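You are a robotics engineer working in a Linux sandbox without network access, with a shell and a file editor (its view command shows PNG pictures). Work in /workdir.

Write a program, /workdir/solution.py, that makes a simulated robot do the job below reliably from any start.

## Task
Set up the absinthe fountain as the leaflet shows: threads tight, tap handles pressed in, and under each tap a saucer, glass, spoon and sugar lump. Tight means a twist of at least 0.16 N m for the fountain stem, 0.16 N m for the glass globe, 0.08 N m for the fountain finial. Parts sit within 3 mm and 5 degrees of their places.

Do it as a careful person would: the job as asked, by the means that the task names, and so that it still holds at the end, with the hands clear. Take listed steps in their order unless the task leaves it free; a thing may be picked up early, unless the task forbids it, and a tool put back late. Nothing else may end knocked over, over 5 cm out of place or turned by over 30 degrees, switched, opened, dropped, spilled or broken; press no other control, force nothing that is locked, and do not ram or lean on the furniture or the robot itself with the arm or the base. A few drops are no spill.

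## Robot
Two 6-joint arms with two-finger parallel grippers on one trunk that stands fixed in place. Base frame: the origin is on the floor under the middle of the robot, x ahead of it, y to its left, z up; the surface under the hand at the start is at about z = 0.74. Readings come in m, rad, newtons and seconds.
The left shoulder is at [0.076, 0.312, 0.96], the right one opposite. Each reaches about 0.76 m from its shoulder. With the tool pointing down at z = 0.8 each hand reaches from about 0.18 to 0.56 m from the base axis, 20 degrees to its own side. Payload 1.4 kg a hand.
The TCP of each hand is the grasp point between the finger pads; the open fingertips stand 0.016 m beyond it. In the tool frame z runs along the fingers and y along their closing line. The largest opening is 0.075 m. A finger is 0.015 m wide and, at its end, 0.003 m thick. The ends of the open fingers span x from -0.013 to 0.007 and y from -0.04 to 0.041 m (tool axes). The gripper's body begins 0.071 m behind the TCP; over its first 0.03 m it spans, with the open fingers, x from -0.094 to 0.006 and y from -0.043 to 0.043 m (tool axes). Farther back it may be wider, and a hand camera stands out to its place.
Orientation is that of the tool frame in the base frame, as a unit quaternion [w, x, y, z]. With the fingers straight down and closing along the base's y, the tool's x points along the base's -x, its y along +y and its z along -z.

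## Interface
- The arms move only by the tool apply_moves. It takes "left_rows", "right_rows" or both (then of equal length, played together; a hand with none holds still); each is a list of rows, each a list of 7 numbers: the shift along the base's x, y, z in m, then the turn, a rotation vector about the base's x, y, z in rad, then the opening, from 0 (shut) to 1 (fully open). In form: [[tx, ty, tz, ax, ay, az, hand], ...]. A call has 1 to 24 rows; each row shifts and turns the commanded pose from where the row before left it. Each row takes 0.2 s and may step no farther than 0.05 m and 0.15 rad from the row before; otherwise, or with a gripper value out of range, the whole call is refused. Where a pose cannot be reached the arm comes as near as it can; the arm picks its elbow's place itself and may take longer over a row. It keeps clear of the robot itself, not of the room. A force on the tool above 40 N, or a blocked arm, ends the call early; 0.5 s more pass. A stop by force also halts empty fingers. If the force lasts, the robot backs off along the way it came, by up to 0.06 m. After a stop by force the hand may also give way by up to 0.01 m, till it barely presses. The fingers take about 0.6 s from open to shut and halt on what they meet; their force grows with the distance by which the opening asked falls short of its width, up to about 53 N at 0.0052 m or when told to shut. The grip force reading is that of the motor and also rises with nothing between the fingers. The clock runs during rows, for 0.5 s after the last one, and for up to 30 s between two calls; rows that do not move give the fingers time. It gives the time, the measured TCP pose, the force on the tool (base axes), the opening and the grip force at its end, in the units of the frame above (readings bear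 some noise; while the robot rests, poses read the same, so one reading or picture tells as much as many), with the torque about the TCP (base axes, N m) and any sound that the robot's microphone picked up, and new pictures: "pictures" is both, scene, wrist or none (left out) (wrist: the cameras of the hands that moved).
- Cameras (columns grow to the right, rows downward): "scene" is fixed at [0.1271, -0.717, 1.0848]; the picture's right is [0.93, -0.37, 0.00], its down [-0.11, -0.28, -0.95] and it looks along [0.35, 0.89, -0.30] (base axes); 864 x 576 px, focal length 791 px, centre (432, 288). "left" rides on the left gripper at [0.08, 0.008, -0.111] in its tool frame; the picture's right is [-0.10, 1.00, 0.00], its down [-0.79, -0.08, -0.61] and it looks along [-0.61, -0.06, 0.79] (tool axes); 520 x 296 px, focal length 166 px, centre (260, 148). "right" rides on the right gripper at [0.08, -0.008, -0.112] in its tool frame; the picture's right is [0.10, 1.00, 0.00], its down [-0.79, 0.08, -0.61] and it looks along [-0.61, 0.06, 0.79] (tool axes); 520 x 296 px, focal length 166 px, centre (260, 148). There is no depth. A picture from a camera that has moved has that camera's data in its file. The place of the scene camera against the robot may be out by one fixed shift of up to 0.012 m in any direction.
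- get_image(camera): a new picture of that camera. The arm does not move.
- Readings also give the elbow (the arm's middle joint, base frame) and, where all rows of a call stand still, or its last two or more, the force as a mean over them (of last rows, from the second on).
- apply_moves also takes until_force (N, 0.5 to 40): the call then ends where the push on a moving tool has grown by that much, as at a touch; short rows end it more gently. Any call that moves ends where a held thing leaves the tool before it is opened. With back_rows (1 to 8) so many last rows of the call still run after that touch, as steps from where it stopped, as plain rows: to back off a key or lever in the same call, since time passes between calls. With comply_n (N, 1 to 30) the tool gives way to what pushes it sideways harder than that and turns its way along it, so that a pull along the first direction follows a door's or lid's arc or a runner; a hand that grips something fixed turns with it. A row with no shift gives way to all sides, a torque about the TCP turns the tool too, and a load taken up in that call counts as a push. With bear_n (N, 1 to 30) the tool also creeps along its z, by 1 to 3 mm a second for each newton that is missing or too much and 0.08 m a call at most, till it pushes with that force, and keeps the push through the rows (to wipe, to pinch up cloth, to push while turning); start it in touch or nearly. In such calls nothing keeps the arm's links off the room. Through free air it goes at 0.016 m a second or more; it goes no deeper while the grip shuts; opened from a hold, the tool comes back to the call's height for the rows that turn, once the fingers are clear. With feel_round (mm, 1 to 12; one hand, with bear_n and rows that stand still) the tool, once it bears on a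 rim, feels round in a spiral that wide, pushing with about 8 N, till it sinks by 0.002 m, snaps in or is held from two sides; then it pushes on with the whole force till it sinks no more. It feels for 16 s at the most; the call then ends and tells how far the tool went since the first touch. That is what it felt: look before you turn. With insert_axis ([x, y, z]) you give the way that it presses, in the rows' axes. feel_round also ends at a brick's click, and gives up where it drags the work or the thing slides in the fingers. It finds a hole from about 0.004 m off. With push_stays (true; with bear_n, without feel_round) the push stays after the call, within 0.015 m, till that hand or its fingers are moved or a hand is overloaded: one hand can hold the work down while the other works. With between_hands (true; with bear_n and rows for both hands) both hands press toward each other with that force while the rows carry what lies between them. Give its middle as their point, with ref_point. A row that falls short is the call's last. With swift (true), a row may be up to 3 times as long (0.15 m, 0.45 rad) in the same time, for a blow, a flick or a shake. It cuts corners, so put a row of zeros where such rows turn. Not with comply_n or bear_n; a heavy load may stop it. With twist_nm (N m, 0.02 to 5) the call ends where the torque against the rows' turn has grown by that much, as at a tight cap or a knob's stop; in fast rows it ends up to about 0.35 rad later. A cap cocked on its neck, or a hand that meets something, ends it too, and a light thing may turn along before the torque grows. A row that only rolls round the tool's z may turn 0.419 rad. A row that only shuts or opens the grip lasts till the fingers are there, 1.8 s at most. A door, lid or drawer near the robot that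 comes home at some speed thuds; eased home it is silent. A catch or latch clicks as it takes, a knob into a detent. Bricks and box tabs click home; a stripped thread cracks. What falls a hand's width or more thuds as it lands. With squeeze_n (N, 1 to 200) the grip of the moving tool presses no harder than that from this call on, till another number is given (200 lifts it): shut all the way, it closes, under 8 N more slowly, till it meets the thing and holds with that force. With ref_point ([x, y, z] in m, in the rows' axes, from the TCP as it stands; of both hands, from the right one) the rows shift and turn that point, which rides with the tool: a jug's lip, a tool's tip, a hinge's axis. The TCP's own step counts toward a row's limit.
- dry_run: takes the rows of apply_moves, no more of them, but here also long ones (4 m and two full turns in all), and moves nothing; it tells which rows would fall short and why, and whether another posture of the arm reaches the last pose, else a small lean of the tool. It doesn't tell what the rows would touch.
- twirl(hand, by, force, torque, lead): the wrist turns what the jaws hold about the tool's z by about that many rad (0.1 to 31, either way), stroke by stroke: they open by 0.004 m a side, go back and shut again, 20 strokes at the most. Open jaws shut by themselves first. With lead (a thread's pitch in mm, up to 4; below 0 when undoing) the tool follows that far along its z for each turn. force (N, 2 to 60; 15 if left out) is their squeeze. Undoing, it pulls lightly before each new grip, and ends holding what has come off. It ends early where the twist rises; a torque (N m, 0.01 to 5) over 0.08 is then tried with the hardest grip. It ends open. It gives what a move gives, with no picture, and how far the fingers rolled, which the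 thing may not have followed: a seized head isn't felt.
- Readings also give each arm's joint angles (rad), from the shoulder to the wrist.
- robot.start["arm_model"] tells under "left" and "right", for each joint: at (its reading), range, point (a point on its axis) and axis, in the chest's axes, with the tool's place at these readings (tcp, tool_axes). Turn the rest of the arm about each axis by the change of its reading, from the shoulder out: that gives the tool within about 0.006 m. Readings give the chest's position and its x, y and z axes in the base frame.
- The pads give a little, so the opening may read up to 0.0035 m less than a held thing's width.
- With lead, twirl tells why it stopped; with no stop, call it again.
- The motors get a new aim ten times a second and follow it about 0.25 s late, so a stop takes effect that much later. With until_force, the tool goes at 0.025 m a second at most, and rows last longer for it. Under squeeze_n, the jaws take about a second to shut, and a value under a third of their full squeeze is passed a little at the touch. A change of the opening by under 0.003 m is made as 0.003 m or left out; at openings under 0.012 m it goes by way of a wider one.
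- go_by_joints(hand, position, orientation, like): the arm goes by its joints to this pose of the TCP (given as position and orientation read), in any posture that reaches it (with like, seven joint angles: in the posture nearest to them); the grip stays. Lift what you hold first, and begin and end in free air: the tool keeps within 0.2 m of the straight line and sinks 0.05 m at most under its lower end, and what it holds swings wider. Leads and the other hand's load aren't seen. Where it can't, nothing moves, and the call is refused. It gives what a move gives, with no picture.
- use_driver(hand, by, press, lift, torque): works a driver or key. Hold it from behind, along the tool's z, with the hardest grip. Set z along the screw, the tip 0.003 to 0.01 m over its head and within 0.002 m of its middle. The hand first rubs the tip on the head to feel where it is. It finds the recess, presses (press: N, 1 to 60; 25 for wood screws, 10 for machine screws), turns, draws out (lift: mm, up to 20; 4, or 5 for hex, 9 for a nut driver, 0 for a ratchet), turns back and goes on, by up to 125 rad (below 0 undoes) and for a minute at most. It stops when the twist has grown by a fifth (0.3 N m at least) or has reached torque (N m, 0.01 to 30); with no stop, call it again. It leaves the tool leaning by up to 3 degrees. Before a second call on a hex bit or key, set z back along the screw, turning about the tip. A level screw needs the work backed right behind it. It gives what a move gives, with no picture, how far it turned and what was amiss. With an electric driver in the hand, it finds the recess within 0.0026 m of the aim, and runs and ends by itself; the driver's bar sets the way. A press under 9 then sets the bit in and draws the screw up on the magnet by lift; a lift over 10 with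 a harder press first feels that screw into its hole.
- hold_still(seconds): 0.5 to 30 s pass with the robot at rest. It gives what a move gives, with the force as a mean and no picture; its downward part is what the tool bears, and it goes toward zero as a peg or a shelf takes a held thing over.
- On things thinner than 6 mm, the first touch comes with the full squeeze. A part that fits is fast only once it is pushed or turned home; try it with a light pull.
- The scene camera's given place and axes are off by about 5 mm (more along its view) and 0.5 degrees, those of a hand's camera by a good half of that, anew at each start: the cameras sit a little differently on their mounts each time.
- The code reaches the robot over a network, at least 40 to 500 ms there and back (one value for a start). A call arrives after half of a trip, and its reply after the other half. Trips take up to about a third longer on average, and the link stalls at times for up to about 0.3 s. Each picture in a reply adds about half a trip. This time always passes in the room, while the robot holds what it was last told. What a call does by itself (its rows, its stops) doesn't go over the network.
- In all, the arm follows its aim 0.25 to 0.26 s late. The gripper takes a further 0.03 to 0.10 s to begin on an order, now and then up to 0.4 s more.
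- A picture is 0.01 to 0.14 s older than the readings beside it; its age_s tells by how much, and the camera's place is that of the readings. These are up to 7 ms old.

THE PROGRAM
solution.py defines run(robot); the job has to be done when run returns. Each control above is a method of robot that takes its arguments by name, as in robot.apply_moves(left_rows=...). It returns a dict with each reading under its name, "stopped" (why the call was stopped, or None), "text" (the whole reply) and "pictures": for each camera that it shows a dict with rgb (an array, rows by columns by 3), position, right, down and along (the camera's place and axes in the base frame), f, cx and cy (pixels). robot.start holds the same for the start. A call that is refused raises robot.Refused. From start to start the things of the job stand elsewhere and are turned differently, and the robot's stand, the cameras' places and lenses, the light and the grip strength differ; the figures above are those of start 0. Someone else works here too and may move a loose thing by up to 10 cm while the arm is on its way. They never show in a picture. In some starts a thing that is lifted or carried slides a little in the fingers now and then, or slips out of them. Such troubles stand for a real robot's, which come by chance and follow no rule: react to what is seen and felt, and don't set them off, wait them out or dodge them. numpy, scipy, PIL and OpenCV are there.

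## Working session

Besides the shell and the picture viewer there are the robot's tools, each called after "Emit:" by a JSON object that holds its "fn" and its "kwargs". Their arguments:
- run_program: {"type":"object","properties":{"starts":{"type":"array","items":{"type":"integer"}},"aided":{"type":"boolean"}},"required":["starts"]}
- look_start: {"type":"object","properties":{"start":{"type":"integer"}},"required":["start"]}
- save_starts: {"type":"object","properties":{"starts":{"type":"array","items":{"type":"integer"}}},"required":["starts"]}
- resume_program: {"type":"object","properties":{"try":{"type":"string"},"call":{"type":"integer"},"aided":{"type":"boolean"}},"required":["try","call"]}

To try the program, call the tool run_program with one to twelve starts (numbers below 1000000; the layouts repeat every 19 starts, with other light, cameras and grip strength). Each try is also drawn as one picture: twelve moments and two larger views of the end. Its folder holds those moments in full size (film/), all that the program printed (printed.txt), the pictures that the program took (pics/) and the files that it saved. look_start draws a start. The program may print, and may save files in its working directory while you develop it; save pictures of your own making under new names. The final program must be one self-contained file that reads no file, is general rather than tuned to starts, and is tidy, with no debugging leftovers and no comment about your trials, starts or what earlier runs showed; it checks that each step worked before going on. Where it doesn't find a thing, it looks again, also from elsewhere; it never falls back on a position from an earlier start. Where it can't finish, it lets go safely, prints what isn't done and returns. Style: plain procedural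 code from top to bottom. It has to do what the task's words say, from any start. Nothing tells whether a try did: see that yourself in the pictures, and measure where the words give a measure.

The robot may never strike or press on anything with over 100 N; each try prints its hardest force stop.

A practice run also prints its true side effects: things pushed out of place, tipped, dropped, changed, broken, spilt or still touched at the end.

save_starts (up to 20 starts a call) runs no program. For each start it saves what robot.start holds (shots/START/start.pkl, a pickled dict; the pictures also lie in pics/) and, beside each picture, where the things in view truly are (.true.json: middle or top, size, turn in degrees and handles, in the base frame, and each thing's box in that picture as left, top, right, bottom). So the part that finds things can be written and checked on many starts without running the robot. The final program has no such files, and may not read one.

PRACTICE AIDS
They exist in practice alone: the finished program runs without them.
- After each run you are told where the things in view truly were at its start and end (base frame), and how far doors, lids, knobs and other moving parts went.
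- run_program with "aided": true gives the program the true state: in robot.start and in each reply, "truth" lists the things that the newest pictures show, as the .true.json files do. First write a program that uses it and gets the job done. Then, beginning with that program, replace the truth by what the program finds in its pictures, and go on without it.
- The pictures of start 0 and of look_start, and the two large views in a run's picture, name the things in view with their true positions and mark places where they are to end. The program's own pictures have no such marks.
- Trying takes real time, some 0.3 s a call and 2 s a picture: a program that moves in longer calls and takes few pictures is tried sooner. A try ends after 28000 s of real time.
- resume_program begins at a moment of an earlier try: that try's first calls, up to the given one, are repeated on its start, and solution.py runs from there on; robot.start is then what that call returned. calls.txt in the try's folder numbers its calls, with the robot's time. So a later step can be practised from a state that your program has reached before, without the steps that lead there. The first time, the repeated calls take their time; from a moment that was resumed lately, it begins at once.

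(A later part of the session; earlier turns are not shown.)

```bash
cd /workdir; cat src/head.py src/kin.py src/solid.py src/parts.py src/arm.py
```

```text
"""Sets up the absinthe fountain with two arms, guided by the hand cameras."""
from itertools import product
from types import SimpleNamespace as Bag

import cv2
import numpy as np
from scipy import linalg, ndimage, sparse
from scipy.spatial import ConvexHull
from scipy.spatial.transform import Rotation

cv2.setNumThreads(1)
rad = np.radians
norm = np.linalg.norm
rng = np.random.default_rng(0)
HANDS = ("left", "right")
SIDE = {"left": 1.0, "right": -1.0}
JOINTS = [0, 1, 3, 4, 5, 6]
Q_LOW = np.array([-2.583, -1.535, 0.035, -1.535, 0.035, -2.059])
Q_HIGH = np.array([3.019, 2.059, 3.054, 1.535, 3.106, 2.059])
SHOULDER_Z = 0.96
UPPER, FORE_X, FORE_Z, WRIST, PALM, CRANK = 0.264, 0.245, 0.06, 0.074, 0.1663, 0.044
EX, EY, EZ = np.eye(3)


def unit(v):
    v = np.asarray(v, float)
    return v / np.maximum(np.linalg.norm(v, axis=-1, keepdims=True), 1e-12)


def rot(v):
    return Rotation.from_rotvec(v).as_matrix()


def rotvec(R):
    return Rotation.from_matrix(R).as_rotvec()


def pose(R=np.eye(3), p=(0, 0, 0)):
    R, p = np.asarray(R, float), np.asarray(p, float)
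    T = np.zeros(np.broadcast_shapes(R.shape[:-2], p.shape[:-1]) + (4, 4))
    T[..., :3, :3], T[..., :3, 3], T[..., 3, 3] = R, p, 1
    return T


def inv(T):
    Rt = np.swapaxes(T[..., :3, :3], -1, -2)
    return pose(Rt, -(Rt @ T[..., :3, 3:])[..., 0])


def carry(T, pts):
    return np.asarray(pts) @ np.swapaxes(T[..., :3, :3], -1, -2) + T[..., None, :3, 3] if np.ndim(pts) > 1 else (T[..., :3, :3] @ pts) + T[..., :3, 3]


def turn_about(point, turn):
    R = rot(turn)
    return pose(R, point - R @ point)


def axis_turn(k, a):
    c, s = np.cos(a), np.sin(a)
    R = np.zeros(np.shape(a) + (3, 3))
    i, j = (k + 1) % 3, (k + 2) % 3
    R[..., k, k], R[..., i, i], R[..., j, j], R[..., i, j], R[..., j, i] = 1, c, c, -s, s
    return R


def links(hand, q):
    """Frames of the turret, upper arm, forearm, wrist, wrist yaw and tool for joint angles q."""
    q, s = np.asarray(q, float), SIDE[hand]
    A = pose(axis_turn(2, -s * q[..., 0]), (0.06, 0.3 * s, SHOULDER_Z))
    B = A @ pose(axis_turn(1, q[..., 1]), (0.02, 0, 0))
    C = B @ pose(axis_turn(1, q[..., 2] - np.pi / 2), (0, 0, UPPER))
    D = C @ pose(axis_turn(1, q[..., 3]), (FORE_X, 0, FORE_Z))
    E = D @ pose(axis_turn(2, s * (q[..., 4] - np.pi / 2)), (WRIST, 0, 0))
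    F = E @ pose(axis_turn(0, -s * q[..., 5])) @ pose([[0, 0, 1], [0, 1, 0], [-1, 0, 0]], (PALM, 0, -CRANK))
    return A, B, C, D, E, F


def fk(hand, q):
    return links(hand, q)[5]


def ik(hand, T):
    """Joint angles for tool poses, and by how much (rad) they stay inside the limits."""
    s = SIDE[hand]
    x, z = T[..., :3, 0], T[..., :3, 2]
    w = T[..., :3, 3] - PALM * z - CRANK * x - (0.06, 0.3 * s, SHOULDER_Z)
    yaw = np.arctan2(w[..., 1], w[..., 0])
    c, n = np.cos(yaw), np.sin(yaw)
    zr, zl = c * z[..., 0] + n * z[..., 1], c * z[..., 1] - n * z[..., 0]
    swing, pitch = np.arcsin(np.clip(zl, -1, 1)), np.arctan2(-z[..., 2], zr)
    pitch = np.where(pitch < -2.0, pitch + 2 * np.pi, pitch)
    r = np.hypot(w[..., 0], w[..., 1]) - 0.02 - WRIST * np.cos(pitch)
    h = w[..., 2] + WRIST * np.sin(pitch)
    fore = np.hypot(FORE_X, FORE_Z)
    bend = (r * r + h * h - UPPER ** 2 - fore ** 2) / (2 * UPPER * fore)
    elbow = np.arccos(np.clip(bend, -1, 1))
    q2 = np.arctan2(r, h) - np.arctan2(fore * np.sin(elbow), UPPER + fore * np.cos(elbow))
    q3 = elbow + np.arctan2(FORE_Z, FORE_X)
    E = axis_turn(2, yaw) @ axis_turn(1, pitch) @ axis_turn(2, swing)
    local = (np.swapaxes(E, -1, -2) @ x[..., None])[..., 0]
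    roll = np.arctan2(local[..., 1], -local[..., 2])
    q = np.stack([-s * yaw, q2, q3, pitch - q2 - q3 + np.pi / 2, np.pi / 2 + s * swing, -s * roll], -1)
    room = np.minimum(q - Q_LOW, Q_HIGH - q).min(-1)
    return q, np.minimum(room, np.where(bend < 1, elbow, (1 - bend) * 10))


def tool_frame(z, y):
    z = unit(z)
    x = unit(np.cross(y, z))
    return np.stack([x, np.cross(z, x), np.broadcast_to(z, x.shape)], -1)


def aim(azimuth, pitch, roll=0.0):
    """Tool orientation pointing along an azimuth, pitched below the level; roll 0 has the camera underneath."""
    return axis_turn(2, azimuth) @ axis_turn(1, np.asarray(pitch) + np.pi / 2) @ axis_turn(2, roll)
STRIDES = np.linspace(0, 1, 20)[1:] ** 1.5


def at(x=0, y=0, z=0, turn=(0, 0, 0)):
    """A pose from mm and a rotation vector in degrees."""
    return pose(rot(rad(turn)), np.array([x, y, z]) / 1000)


def lathe(profile, material, place=np.eye(4), solid=True, inside_from=99):
    """A solid of revolution from its outline, given as (radius, height) in mm, counterclockwise.

    Its links are pairs of surface points with their normals; a contour crosses those that turn away from the eye.
    The stretches of the outline from inside_from on show no contour.
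    """
    outline = np.array(profile, float) / 1000
    ends = np.roll(outline, -1, 0)
    low, top, cell = np.array([0, outline[:, 1].min() - 0.006]), outline.max(0), 0.0004
    grid = np.stack(np.meshgrid(*[np.arange(a, b + 0.006, cell) for a, b in zip(low, top)], indexing="ij"), -1)
    distance, inside = np.full(grid.shape[:2], np.inf), np.zeros(grid.shape[:2], bool)
    spacing = np.clip(top[0] / 9, 0.0012, 0.0035)
    normals = unit(ends - outline)[:, ::-1] * (1, -1)
    rings = []
    for k, (a, b) in enumerate(zip(outline, ends)):
        if a[1] != b[1]:
            inside ^= ((a[1] > grid[..., 1]) != (b[1] > grid[..., 1])) & (
                grid[..., 0] < a[0] + (grid[..., 1] - a[1]) * (b[0] - a[0]) / (b[1] - a[1]))
        if a[0] + b[0] > 0:
            along = np.clip((grid - a) @ (b - a) / ((b - a) @ (b - a)), 0, 1)
            distance = np.minimum(distance, norm(grid - a - along[..., None] * (b - a), axis=-1))
            first, last = [unit(normals[k] + n * (n @ normals[k] > 0.8)) for n in (normals[k - 1], normals[(k + 1) % len(normals)])]
            if k < inside_from:
                rings.append(np.linspace(np.r_[a, first], np.r_[b, last], int(norm(b - a) / spacing) + 2))
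    rings = np.concatenate(rings + [rings[0][:1]] * int(outline[:, 0].min() > 0 and inside_from > len(outline)))
    turn = np.linspace(0, 2 * np.pi, int(2 * np.pi * top[0] / spacing) + 7)
    c, s = np.cos(turn)[:, None], np.sin(turn)[:, None]
    r, z, nr, nz = rings.T
    mesh = np.stack([r * c, r * s, z + 0 * c, nr * c, nr * s, nz + 0 * c], -1)
    links = np.concatenate([np.concatenate([mesh[1:, :-1], mesh[1:, 1:]], -1).reshape(-1, 12),
                            np.concatenate([mesh[:-1], mesh[1:]], -1).reshape(-1, 12)])
    links = links[(norm(links[:, :6] - links[:, 6:], axis=1) > 1e-6) & (norm(links[:, :2], axis=1) > 1e-4)]
    return Bag(planes=None, place=place, material=material, solid=solid, links=links, skin=mesh[1:].reshape(-1, 6),
               table=np.float32(np.where(inside, -distance, distance)), low=low, cell=cell,
               box=np.array([[-top[0], -top[0], outline[:, 1].min()], [top[0], top[0], top[1]]]))


def hull(corners, material, place=np.eye(4), solid=True):
    """A convex solid from its corners in mm."""
    corners = np.array(corners, float) / 1000
    body = ConvexHull(corners)
    spacing = np.clip(np.ptp(corners, axis=0).max() / 60, 0.0015, 0.02)
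    links, skin = [], []
    for k, (face, neighbours) in enumerate(zip(body.simplices, body.neighbors)):
        normal = body.equations[k, :3]
        for corner, neighbour in enumerate(neighbours):
            a, b = corners[np.delete(face, corner)]
            if neighbour > k and normal @ body.equations[neighbour, :3] < 0.9999:
                count = int(norm(b - a) / spacing) + 1
                links += [np.r_[p, normal, p, body.equations[neighbour, :3]] for p in a + np.outer(np.arange(count) + 0.5, b - a) / count]
        count = int(norm(np.cross(*(corners[face[1:]] - corners[face[0]]))) / (3 * spacing) ** 2) + 1
        skin.append(np.c_[rng.dirichlet(np.ones(3), count) @ corners[face], np.tile(normal, (count, 1))])
    links = np.array(links)
    return Bag(planes=np.unique(body.equations.round(6), axis=0), place=place, material=material, solid=solid, links=links,
               skin=np.concatenate(skin + [np.c_[links[:, :3], unit(links[:, 3:6] + links[:, 9:])]]),
               box=np.array([corners.min(0), corners.max(0)]))


def slab(outline, bottom, top, material, place=np.eye(4)):
    return hull([(x, y, z) for x, y in outline for z in (bottom, top)], material, place)


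def block(low, high, material, place=np.eye(4)):
    return slab([(x, y) for x in (low[0], high[0]) for y in (low[1], high[1])], low[2], high[2], material, place)


def rod(radius, bottom, top, material, place=np.eye(4), solid=True):
    return lathe([(0, bottom), (radius, bottom), (radius, top), (0, top)], material, place, solid)


def piece_distance(piece, p):
    if piece.planes is not None:
        outside = np.sqrt(np.maximum(np.maximum(piece.box[0] - p, p - piece.box[1]), 0) ** 2 @ np.ones(3))
        inside = (piece.planes[:, :3] @ p.T + piece.planes[:, 3:]).max(0)
        return np.where(outside > 0, np.maximum(outside, inside), inside)
    r, z = np.sqrt(p[:, 0] ** 2 + p[:, 1] ** 2) / piece.cell, (p[:, 2] - piece.low[1]) / piece.cell
    i, j = np.minimum(r, len(piece.table) - 1), np.clip(z, 0, piece.table.shape[1] - 1)
    near, beyond = piece.table[(i + 0.5).astype(int), (j + 0.5).astype(int)], np.sqrt((r - i) ** 2 + (z - j) ** 2) * piece.cell
    return np.where(beyond > 0, np.sqrt(beyond * (beyond + 0.012) + near ** 2), near)


def pieces_distance(pieces, points):
    return np.min([piece_distance(p, (points - p.place[:3, 3]) @ p.place[:3, :3]) for p in pieces if p.solid] + [np.ones(len(points))], 0)


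def thinned(points, spacing):
    """Indices that keep one of the points in each cell of a grid."""
    cells = np.floor(points / spacing).astype(np.int64)
    return np.unique(cells @ 10007 ** np.arange(points.shape[1]), return_index=True)[1]


def shape(*pieces, **traits):
    """Joins pieces; what lies buried in another piece is left out of the links and the skin."""
    links, skins, materials, paints = [], [], [], []
    for piece in pieces:
        R, rest = piece.place[:3, :3], [p for p in pieces if p is not piece]
        alike = [p for p in rest if p.material == piece.material]
        own = (piece.links.reshape(-1, 3) @ R.T).reshape(-1, 4, 3) + np.outer((1, 0, 1, 0), piece.place[:3, 3])
        lean = 0.0005 * (own[:, 1] - own[:, 3])
        kept = (pieces_distance(rest, own[:, 0]) > -0.0004) & (
            np.minimum(pieces_distance(alike, own[:, 0] + lean), pieces_distance(alike, own[:, 0] - lean)) > -0.0002)
        links.append(own[kept])
        materials += [piece.material] * kept.sum()
        skin = np.c_[carry(piece.place, piece.skin[:, :3]), piece.skin[:, 3:] @ R.T]
        skins.append(skin[(pieces_distance(rest, skin[:, :3] + 0.001 * skin[:, 3:]) > 0) & piece.solid])
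        paints += [piece.material] * len(skins[-1])
    links, skin = np.concatenate(links), np.concatenate(skins)
    box = np.array([f(np.r_[links[:, 0], skin[:, :3]], 0) for f in (np.min, np.max)])
    size = norm(box[1] - box[0]) / 2
    few = thinned(skin[:, :3], np.clip(size / 9, 0.003, 0.008))
    crease = (norm(links[:, 0] - links[:, 2], axis=1) < 1e-6) & ((links[:, 1] * links[:, 3]).sum(1) < 0.85)
    tangents = np.concatenate([links[:, 1::2], -(links[:, ::2] * links[:, 1::2]).sum(2, keepdims=True)], 2)
    return Bag(pieces=pieces, links=np.float32(links), tangents=np.float32(tangents.transpose(1, 2, 0)).copy(), crease=crease, materials=np.array(materials), skin=skin[few, :3],
               sparse=skin[thinned(skin[:, :3], np.clip(size / 4, 0.005, 0.02)), :3], normals=skin[few, 3:], paints=np.array(paints)[few], centre=box.mean(0), size=size,
               corners=np.stack(np.meshgrid(*box.T), -1).reshape(-1, 3), **traits)


def opaque(form, place, slack=0.0004):
    """The pieces of a shape that can hide something, each with its place and by how much it counts as thinner."""
    return [(piece, place @ piece.place, slack) for piece in form.pieces if piece.solid and piece.material != GLASS]


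def blocked(screens, points, eye):
    """Which of the points some opaque pieces hide from the eye."""
    result = np.zeros(len(points), bool)
    for piece, frame, slack in screens:
        p, way = ((points - frame[:3, 3]) @ frame[:3, :3]).T, ((eye - points) @ frame[:3, :3]).T + 1e-12
        if piece.planes is None:
            a, b = (piece.box[0, :, None] + slack - p) / way, (piece.box[1, :, None] - slack - p) / way
            enter, leave = np.minimum(a, b).max(0, initial=0), np.maximum(a, b).min(0, initial=1)
        else:
            slope = piece.planes[:, :3] @ way
            cuts = -(piece.planes[:, :3] @ p + piece.planes[:, 3:] + slack) / slope
            enter, leave = np.where(slope < 0, cuts, 0).max(0, initial=0), np.where(slope >= 0, cuts, 1).min(0, initial=1)
        hit = np.nonzero((enter < leave) & ~result)[0]
        if piece.planes is None and len(hit):
            steps = enter[hit, None] + (leave - enter)[hit, None] * STRIDES
            inner = piece_distance(piece, (p[:, hit, None] + steps * way[:, hit, None]).reshape(3, -1).T)
            hit = hit[inner.reshape(steps.shape).min(1) < -slack]
        result[hit] = True
    return result


def contour(form, place, eye):
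    """Points on the edges that an eye sees of a shape: their outward normals, materials, and which are on an outline."""
    local = (eye - place[:3, 3]) @ place[:3, :3]
    a, b = np.float32([*local, 1]) @ form.tangents
    outline = (a > 0) != (b > 0)
    found = np.nonzero(outline | form.crease & (a > 0) & (form.materials != GLASS))[0]
    (p, n, q, m), a, b, outline = form.links[found].transpose(1, 0, 2), a[found], b[found], outline[found]
    share = np.where(outline, a / np.where(outline, a - b, 1), 0)[:, None]
    points = p + share * (q - p)
    normals = np.where(outline[:, None], n + share * (m - n), np.cross(np.cross(n, m), local - points))
    return carry(place, points), unit(normals) @ place[:3, :3].T, form.materials[found], outline
GOLD, STEEL, GLASS, WHITE, WOOD, RED, BLUE, BLACK, GREY = range(9)
ALONG_X = (0, 90, 0)
FINGER_CORNERS = [(x, y, z) for z, back, thick in ((16, -9, 3), (-40, -60, 19), (-52, -94, 24), (-68, -94, 24))
                  for x in (6, back) for y in (0, thick)]
FINGERS = {side: shape(hull(np.multiply(FINGER_CORNERS, (1, side, 1)), GREY)) for side in (1, -1)}
HAND_BODY = shape(block((-94, -45, -100), (4, 45, -66), GREY), rod(32, -170, -100, GREY, at(-44)))


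def hand_parts(opening):
    return [(form, at(y=500 * side * opening)) for side, form in FINGERS.items()] + [(HAND_BODY, np.eye(4))]


def tap(side):
    turn = at(turn=(0, 0, 90 - 90 * side))
    return [rod(4.9, 15, 79, GOLD, turn @ at(z=9.2, turn=ALONG_X)),
            lathe([(0, 0), (7.4, 0), (9.3, 3), (9.3, 22.4), (5.8, 22.4), (4.8, 21.4), (4.8, 8), (0, 8)], GOLD, turn @ at(86)),
            rod(3, 93, 111, GOLD, turn @ at(z=9.5, turn=ALONG_X)),
            rod(3, -1, 11, GOLD, turn @ at(111, 0, 9.2, (0, 135, 0))),
            rod(3, -11.8, 3, GOLD, turn @ at(118))]


def edgeless(piece):
    piece.links = piece.links[:0]
    return piece


def part(*pieces, folds=0, mass=0.0, balance=None, rests=((0, 0, 0),), falls=()):
    """A kind of thing, upright as it is assembled.

    Folds counts its like turns about the upright (0: round), and balance is the height of its centre of weight in mm.
    Rests are the ways it lies on the table, each a tilt and a spin in degrees and the height of its support in mm.
    Falls are the tilts at which it may lie only after it has been dropped.
    """
    form = shape(*pieces, folds=folds, mass=mass, rests=[], usual=len(rests))
    form.weight_at = form.skin.mean(0) if balance is None else balance / 1000 * EZ
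    for tilt, spin, height in [*rests, *[(tilt, 90, 0) for tilt in falls]]:
        turned = at(turn=(0, tilt, 0)) @ at(turn=(0, 0, spin))
        low = carry(turned, form.links[:, 0])[:, 2].min()
        form.rests.append(pose(p=np.r_[-carry(turned, form.centre)[:2], height / 1000 - low]) @ turned)
    return form


SHAPES = {
    "leaflet": part(block((0, -210, 0), (2, 210, 304), WHITE, at(z=1, turn=(0, 30, 0))),
                    edgeless(block((2, -210, 0), (192, 210, 1), GREY)),
                    edgeless(hull([(x, y, z) for x, z in ((4, 0), (124, 208), (192, 0)) for y in (-126, 126)], GREY)), folds=1),
    "plinth": part(block((-175, -62.5, 0), (175, 62.5, 20), WHITE),
                   lathe([(0, 20), (3.7, 20), (3.7, 30.5), (2.9, 31.5), (2.9, 33), (0, 33)], GOLD),
                   *[lathe([(36.2, 15), (37.2, 15), (37.2, 20), (36.2, 20)], STEEL, at(x), solid=False) for x in (-118, 118)],
                   folds=2),
    "stem": part(lathe([(4.4, 0), (22.9, 0), (22.9, 5), (15.7, 10), (10.9, 18), (8.9, 30), (9.2, 50), (13.4, 70), (15.5, 90),
                        (13.3, 110), (9.9, 135), (8.5, 160), (8.3, 190), (14.4, 200), (14.4, 210), (4.2, 210), (4.2, 237), (3, 240),
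                        (0, 240), (0, 14), (4.4, 14)], GOLD), mass=0.46, balance=96, rests=((0, 0, 0), (92.4, 0, 0))),
    "bar": part(lathe([(5.2, 0), (15.5, 0), (17.8, 3.5), (17.8, 15), (16.3, 18.4), (5.2, 18.4)], GOLD), *tap(1), *tap(-1),
                folds=2, mass=0.19, rests=((0, 0, 19.7),), falls=(43, 90, 180)),
    "bar stand": part(block((-60, -23.5, 0), (60, 23.5, 15.3), WOOD), rod(15.8, 15.3, 31.5, WOOD), folds=2),
    "washer": part(lathe([(5.4, 0), (15.9, 0), (15.9, 3), (5.4, 3)], RED), mass=0.003, rests=((0, 0, 16), (0, 0, 0))),
    "washer stand": part(lathe([(0, 0), (21.8, 0), (21.8, 6), (8.7, 6), (8.7, 16), (4, 16), (4, 23), (0, 23)], WOOD)),
    "globe": part(lathe([(5, 0), (25, 0), (25, 4), (21, 7), (29, 16), (0, 16), (0, 12), (5, 12)], GOLD),
                  lathe([(30, 16), (43.5, 30), (53.5, 52), (55.5, 72), (50.5, 98), (40, 116), (31.5, 129), (33, 140), (30, 140),
                         (28, 128), (37.5, 114.5), (47.3, 97), (51.7, 72), (49.3, 53), (39.5, 32), (28, 20)], GLASS, inside_from=8),
                  mass=0.43, balance=52, rests=((0, 0, 0), (66, 0, 0)), falls=(110, 180)),
    "handle": part(lathe([(0, 0), (3.7, 0), (4.5, 1), (4.5, 13.7), (7.9, 13.7), (7.9, 17), (0, 17)], GOLD),
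                   block((-10.8, -2.7, 17), (10.8, 2.7, 35), BLACK), folds=2, mass=0.015, rests=((105, 90, 0), (0, 0, 4.3))),
    "holder": part(block((-51.5, -20, 0), (51.5, 20, 18), WOOD), folds=2),
    "guard": part(lathe([(0, 0), (25, 0), (25, 3), (2.9, 4.5), (2.9, 101), (6.7, 101), (6.7, 112.6), (0, 112.6)], STEEL), mass=0.06,
                  falls=(99.5,)),
    "lid": part(lathe([(0, 0), (27.8, 0), (27.8, 7.6), (36.2, 7.6), (36.2, 15.6), (28, 21.5), (14, 26.6), (2.2, 28), (2.2, 36.6),
                       (0, 36.6)], GOLD), mass=0.14, falls=(150,)),
    "finial": part(lathe([(2.4, 0), (9.1, 0), (9.1, 3.2), (6.6, 7), (10.8, 12.2), (10.8, 22.5), (4.7, 30), (0, 33), (0, 10),
                          (2.4, 10)], GOLD), mass=0.04, rests=((90, 0, 0), (0, 0, 0))),
    "saucer": part(lathe([(0, 0), (34.5, 0), (35.5, 5), (50, 15.6), (48.6, 17.8), (33.5, 7.5), (32.5, 4.3), (0, 4.3)], WHITE),
                   lathe([(50, 15.6), (52.3, 15.6), (52.3, 18.2), (48.6, 18.2)], BLUE), mass=0.12, falls=(180,)),
    "glass": part(lathe([(0, 0), (31, 0), (31, 2.5), (10, 7), (7.5, 12), (7.5, 27), (11, 35), (19.5, 43), (22, 55), (19.7, 65), (28, 81),
                         (34.5, 126), (32.5, 126), (25, 80), (15, 60), (0, 42)], GLASS, inside_from=12), mass=0.21, balance=58,
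                  falls=(88.2, 180)),
    "spoon": part(slab([(47.5, 0), (19.7, 21), (-27.4, 21), (-42.7, 4.6), (-42.7, -4.6), (-27.4, -21), (19.7, -21)], 0, 2, STEEL),
                  slab([(-40, 4.6), (-108, 6.6), (-111.3, 3), (-111.3, -3), (-108, -6.6), (-40, -4.6)], 0, 2, STEEL),
                  folds=1, mass=0.025, rests=((0, 0, 12), (0, 0, 0))),
    "rack": part(block((40, -75, 0), (50, 75, 12), WOOD), block((-50, -75, 0), (-40, 75, 12), WOOD),
                 block((-42, -8, 0), (42, 8, 4), WOOD), folds=2),
    "sugar": part(block((-7.8, -7.8, 0), (7.8, 7.8, 16), WHITE), folds=4, mass=0.004, rests=((0, 0, 4), (0, 0, 0))),
    "dish": part(lathe([(0, 0), (34.4, 0), (39, 7.5), (37, 8.2), (32.6, 4), (0, 4)], STEEL)),
}
SHAPES["crowned lid"] = part(*SHAPES["lid"].pieces, Bag(**{**vars(SHAPES["finial"].pieces[0]), "place": at(z=28)}), mass=0.18,
                             falls=(126,))
BALL = part(lathe([(56 * np.sin(a), 56 - 56 * np.cos(a)) for a in np.linspace(0, np.pi, 13)], GLASS), rests=((0, 0, 0), (0, 0, 13)))
KEEP_OFF = shape(block((-130, -130, -200), (130, 130, 0), GREY))
TABLE_HALF = np.array([0.25, 0.6])
TABLE = shape(block((-250, -600, -30), (250, 600, 0), GREY))
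SURROUNDINGS = shape(block((-250, -1300, -300), (250, 600, 0), GREY), block((252, -1500, -300), (600, 1500, 900), GREY),
                     block((-250, -1300, 0), (250, -680, 200), GREY),
                     *[block((x, start, low), (260, end, high), GREY) for start, end in ((-1500, -520), (-40, 1500))
                       for x, low, high in ((198, 94, 126), (222, 126, 900))])
STIFFNESS = np.array([80.0, 80.0, 80.0, 10.0, 10.0, 10.0])
STICTION = np.array([2.5, 3.5, 3.5, 3.5, 3.0, 2.5]) * 1e-3
LINK_MASSES = [(1, 1.47, (0, 0, 0.132)), (2, 0.98, (0.12, 0, 0.054)), (3, 0.47, (0.06, 0, 0)),
               (4, 0.4, (0, 0, 0)), (5, 0.7, (-0.035, 0, -0.09))]
MAX_GAP = 0.075
MAX_LAG = 0.075
MAX_BRIEF_LAG = 0.183

S = Bag(robot=None, now=None, table=None, aim={}, gap={}, sag={}, held={}, offset={}, flex={}, mount={}, things={}, fields={}, grips={},
        adrift=set(), doubted=set(), failures=[])


class Trouble(Exception):
    """A step did not go as planned and has to be tried again."""


class Impasse(Exception):
    """A step cannot be done."""


MISHAPS = (Trouble, ValueError, LookupError, ArithmeticError)


def jacobian(hand, q, point=None):
    """Turn (first three rows) and shift of a point riding on the tool, for each joint."""
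    frames, s = links(hand, q), SIDE[hand]
    point = frames[5][..., :3, 3] if point is None else point
    axes = np.stack([k * f[..., :3, i] for f, i, k in zip(frames, (2, 1, 1, 1, 2, 2), (-s, 1, 1, 1, s, -s))], -2)
    origins = np.stack([frames[k][..., :3, 3] for k in (0, 1, 2, 3, 4, 4)], -2)
    return np.swapaxes(np.concatenate([axes, np.cross(axes, point[..., None, :] - origins)], -1), -1, -2)


def own_torque(hand, q):
    frames, torque = links(hand, q), np.zeros(np.shape(q))
    for k, mass, centre in LINK_MASSES:
        torque[..., :k + 1] -= 9.81 * mass * jacobian(hand, q, carry(frames[k], np.array(centre, float)))[..., 5, :k + 1]
    return torque


def weight_torque(hand, q, form, places):
    return -9.81 * form.mass * jacobian(hand, q, carry(places, form.weight_at))[..., 5, :]


def load_torque(hand, q):
    held = S.held[hand]
    return weight_torque(hand, q, held.shape, fk(hand, q) @ held.in_hand) if held else np.zeros(np.shape(q))


def told_joints(hand, q, torque):
    """The joint command at which the true angles are q, under outside torques."""
    return q - S.offset[hand] - S.flex[hand] * (own_torque(hand, q - S.offset[hand]) + torque) - torque / STIFFNESS


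def read_joints(hand):
    q = np.array(S.now[hand + "_joint angles"])[JOINTS]
    J = jacobian(hand, q)[3:]
    return q + J.T @ np.linalg.solve(J @ J.T + 0.05 * np.eye(3), S.now[hand + "_position"] - fk(hand, q)[:3, 3])


def borne_torque(hand):
    """The torques that bend an arm now: its own weight, and what holds the joints off their command."""
    q = read_joints(hand)
    return own_torque(hand, q) + STIFFNESS * (q - aimed(hand))


def joints(hand):
    return read_joints(hand) + S.offset[hand] + S.flex[hand] * borne_torque(hand)


def tool(hand):
    return fk(hand, joints(hand))


def gap(hand):
    return S.now[hand + "_finger_gap"]


def call(name, **arguments):
    try:
        S.now = getattr(S.robot, name)(**arguments)
    except S.robot.Refused as refusal:
        raise Trouble(f"the robot refused a call ({refusal})")


def motor_aim(hand, q, push=0.0, point=None):
    """The joint command that holds the true joint angles q against the load, and pushes down at a point."""
    return told_joints(hand, q, load_torque(hand, q) + push * jacobian(hand, q, point)[..., 5, :]) + S.sag[hand]


def most_push(hand, q, push, point, lag=MAX_LAG):
    """As much of a downward push as an arm can give before it is so far off its command that it counts as blocked."""
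    pushes, q = push * np.linspace(0, 1, 21), np.atleast_2d(q)
    lags = norm(fk(hand, motor_aim(hand, q, pushes[:, None, None], point))[..., :3, 3] - fk(hand, q)[:, :3, 3], axis=-1).max(1)
    return pushes[(lags < lag) | (lags == lags.min())][-1]


def rows_to(hand, aims, gaps):
    """Rows that lead to joint commands, rounded as the robot rounds them, and the commanded pose after them."""
    T, rows = S.aim[hand], []
    for goal, opening in zip(fk(hand, np.clip(aims, Q_LOW + 0.02, Q_HIGH - 0.02)), np.broadcast_to(gaps, len(aims))):
        shift, turn = np.round([goal[:3, 3] - T[:3, 3], rotvec(goal[:3, :3] @ T[:3, :3].T)], 4)
        rows.append([*shift, *turn, np.clip(opening / MAX_GAP, 0, 1)])
        T = pose(rot(turn) @ T[:3, :3], T[:3, 3] + shift)
    return np.array(rows).tolist(), T


def let_go(thing):
    thing.pose, thing.since = tool(thing.hand) @ thing.in_hand, S.now["clock"]
    S.held[thing.hand] = thing.hand = None


def lose(thing, why):
    thing.lost, thing.absent = True, bool(thing.hand)
    if thing.hand:
        let_go(thing)
    raise Trouble(f"the {thing.name} {why}")


def send(hand, aims, gaps=None, **options):
    """Plays a list of joint commands, one for each row; tells why it stopped early, if it did."""
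    gaps = S.gap[hand] if gaps is None else np.asarray(gaps, float)
    rows, T = rows_to(hand, np.atleast_2d(aims), gaps)
    call("apply_moves", **{hand + "_rows": rows}, pictures="none", **options)
    S.aim[hand], S.gap[hand] = T, float(np.ravel(gaps)[-1])
    stopped, held = S.now["stopped"] or "fell short" * ("short" in S.now["text"]), S.held[hand]
    if stopped:
        q, hanging = read_joints(hand), np.clip(-S.now[hand + "_force"][2] / (9.81 * held.shape.mass), 0, 1) if held else 0
        S.aim[hand], S.sag[hand] = fk(hand, q - hanging * load_torque(hand, q) / STIFFNESS), np.zeros(6)
        S.adrift.add(hand)
    if held and ("left the tool" in stopped or gap(hand) < min(0.4 * held.grip.width, 0.004)):
        lose(held, "slipped out of the fingers")
    return stopped


def find_aim(hand):
    """A stop resets an arm's command; in free air that command can be told from where the arm hangs."""
    if hand in S.adrift:
        q = read_joints(hand)
        S.aim[hand] = fk(hand, q - load_torque(hand, q) / STIFFNESS)
        S.adrift.remove(hand)


def held_back(hand, point):
    """How far a point on the tool is kept from where the command and the load would put it."""
    q = read_joints(hand)
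    return jacobian(hand, q, carry(fk(hand, q), point))[3:] @ (aimed(hand) + load_torque(hand, q) / STIFFNESS - q)


def aimed(hand):
    return ik(hand, S.aim[hand])[0]


def follow(hand, path, speed=1.0, push=0.0, point=None):
    """Moves through true joint angles, easing in and out; speed 1 is about 0.17 m a second."""
    path = np.concatenate([aimed(hand)[None], motor_aim(hand, np.atleast_2d(path), push and most_push(hand, path, push, point), point)])
    fine = np.concatenate([np.linspace(a, b, 12, endpoint=False) for a, b in zip(path, path[1:])] + [path[-1:]])
    T = fk(hand, fine)
    turn = np.linalg.norm(rotvec(T[1:, :3, :3] @ np.swapaxes(T[:-1, :3, :3], 1, 2)), axis=1)
    cost = np.maximum(np.linalg.norm(np.diff(T[:, :3, 3], axis=0), axis=1) / 0.034, turn / 0.135)
    far = np.r_[0, np.cumsum(np.maximum(cost, np.abs(np.diff(fine, axis=0)).max(1) / 0.16) + 1e-9)] / speed
    legs = int(np.ceil(far[-1] / 21))
    for leg in range(legs):
        count = int(np.ceil(far[-1] / legs)) + 2
        pace = np.minimum(1, np.minimum(np.arange(1, count + 1), np.arange(count, 0, -1)) / 2.5)
        at = (leg + np.cumsum(pace) / pace.sum()) * far[-1] / legs
        aims = np.stack([np.interp(at, far, fine[:, j]) for j in range(6)], 1)
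        step = np.diff(np.r_[aimed(hand)[None], aims], axis=0)
        stopped = send(hand, aims + STICTION * np.tanh(np.cumsum(step[::-1], 0)[::-1] / 0.004) * (speed < 0.6))
        if stopped:
            return stopped
    return None


def nudge(hand, goal, point, step):
    """Adds a step to the joint command, and with it what a point that rides on the tool still lacks of its place at the goal."""
    q = joints(hand)
    here = carry(fk(hand, q), point)
    J = jacobian(hand, q, here)[3:]
    lack = carry(fk(hand, goal), point) - here - J @ step
    step = step + np.r_[np.linalg.solve(J[:, :3].T @ J[:, :3] + 0.002 * np.eye(3), 0.9 * J[:, :3].T @ lack), 0, 0, 0]
    send(hand, [aimed(hand) + step * min(1, 0.04 / (np.abs(step).max() + 1e-9))] * 2)


def settle(hand, goal, point=np.zeros(3), tolerance=0.0008, tries=7):
    """Brings a point that rides on the tool precisely to where it is at the goal's true joint angles; gives up if something is in the way."""
    for turn in range(tries):
        q = joints(hand)
        miss, step = carry(fk(hand, goal), point) - carry(fk(hand, q), point), np.r_[0, 0, 0, (goal - q)[1:4].sum(), (goal - q)[4:]]
        step *= np.abs(step) > 0.012
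        if norm(miss) < tolerance * (1 + turn / 10) and np.abs(step).max() < 0.025:
            break
        if held_back(hand, point) @ unit(miss) > 0.011:
            log("  settle blocked", miss * 1000, held_back(hand, point) * 1000, felt(hand))  # dev
            follow(hand, q, 0.25)
            return False
        nudge(hand, goal, point, step)
    S.sag[hand] = S.sag[hand] + aimed(hand) - motor_aim(hand, goal)
    return True
```

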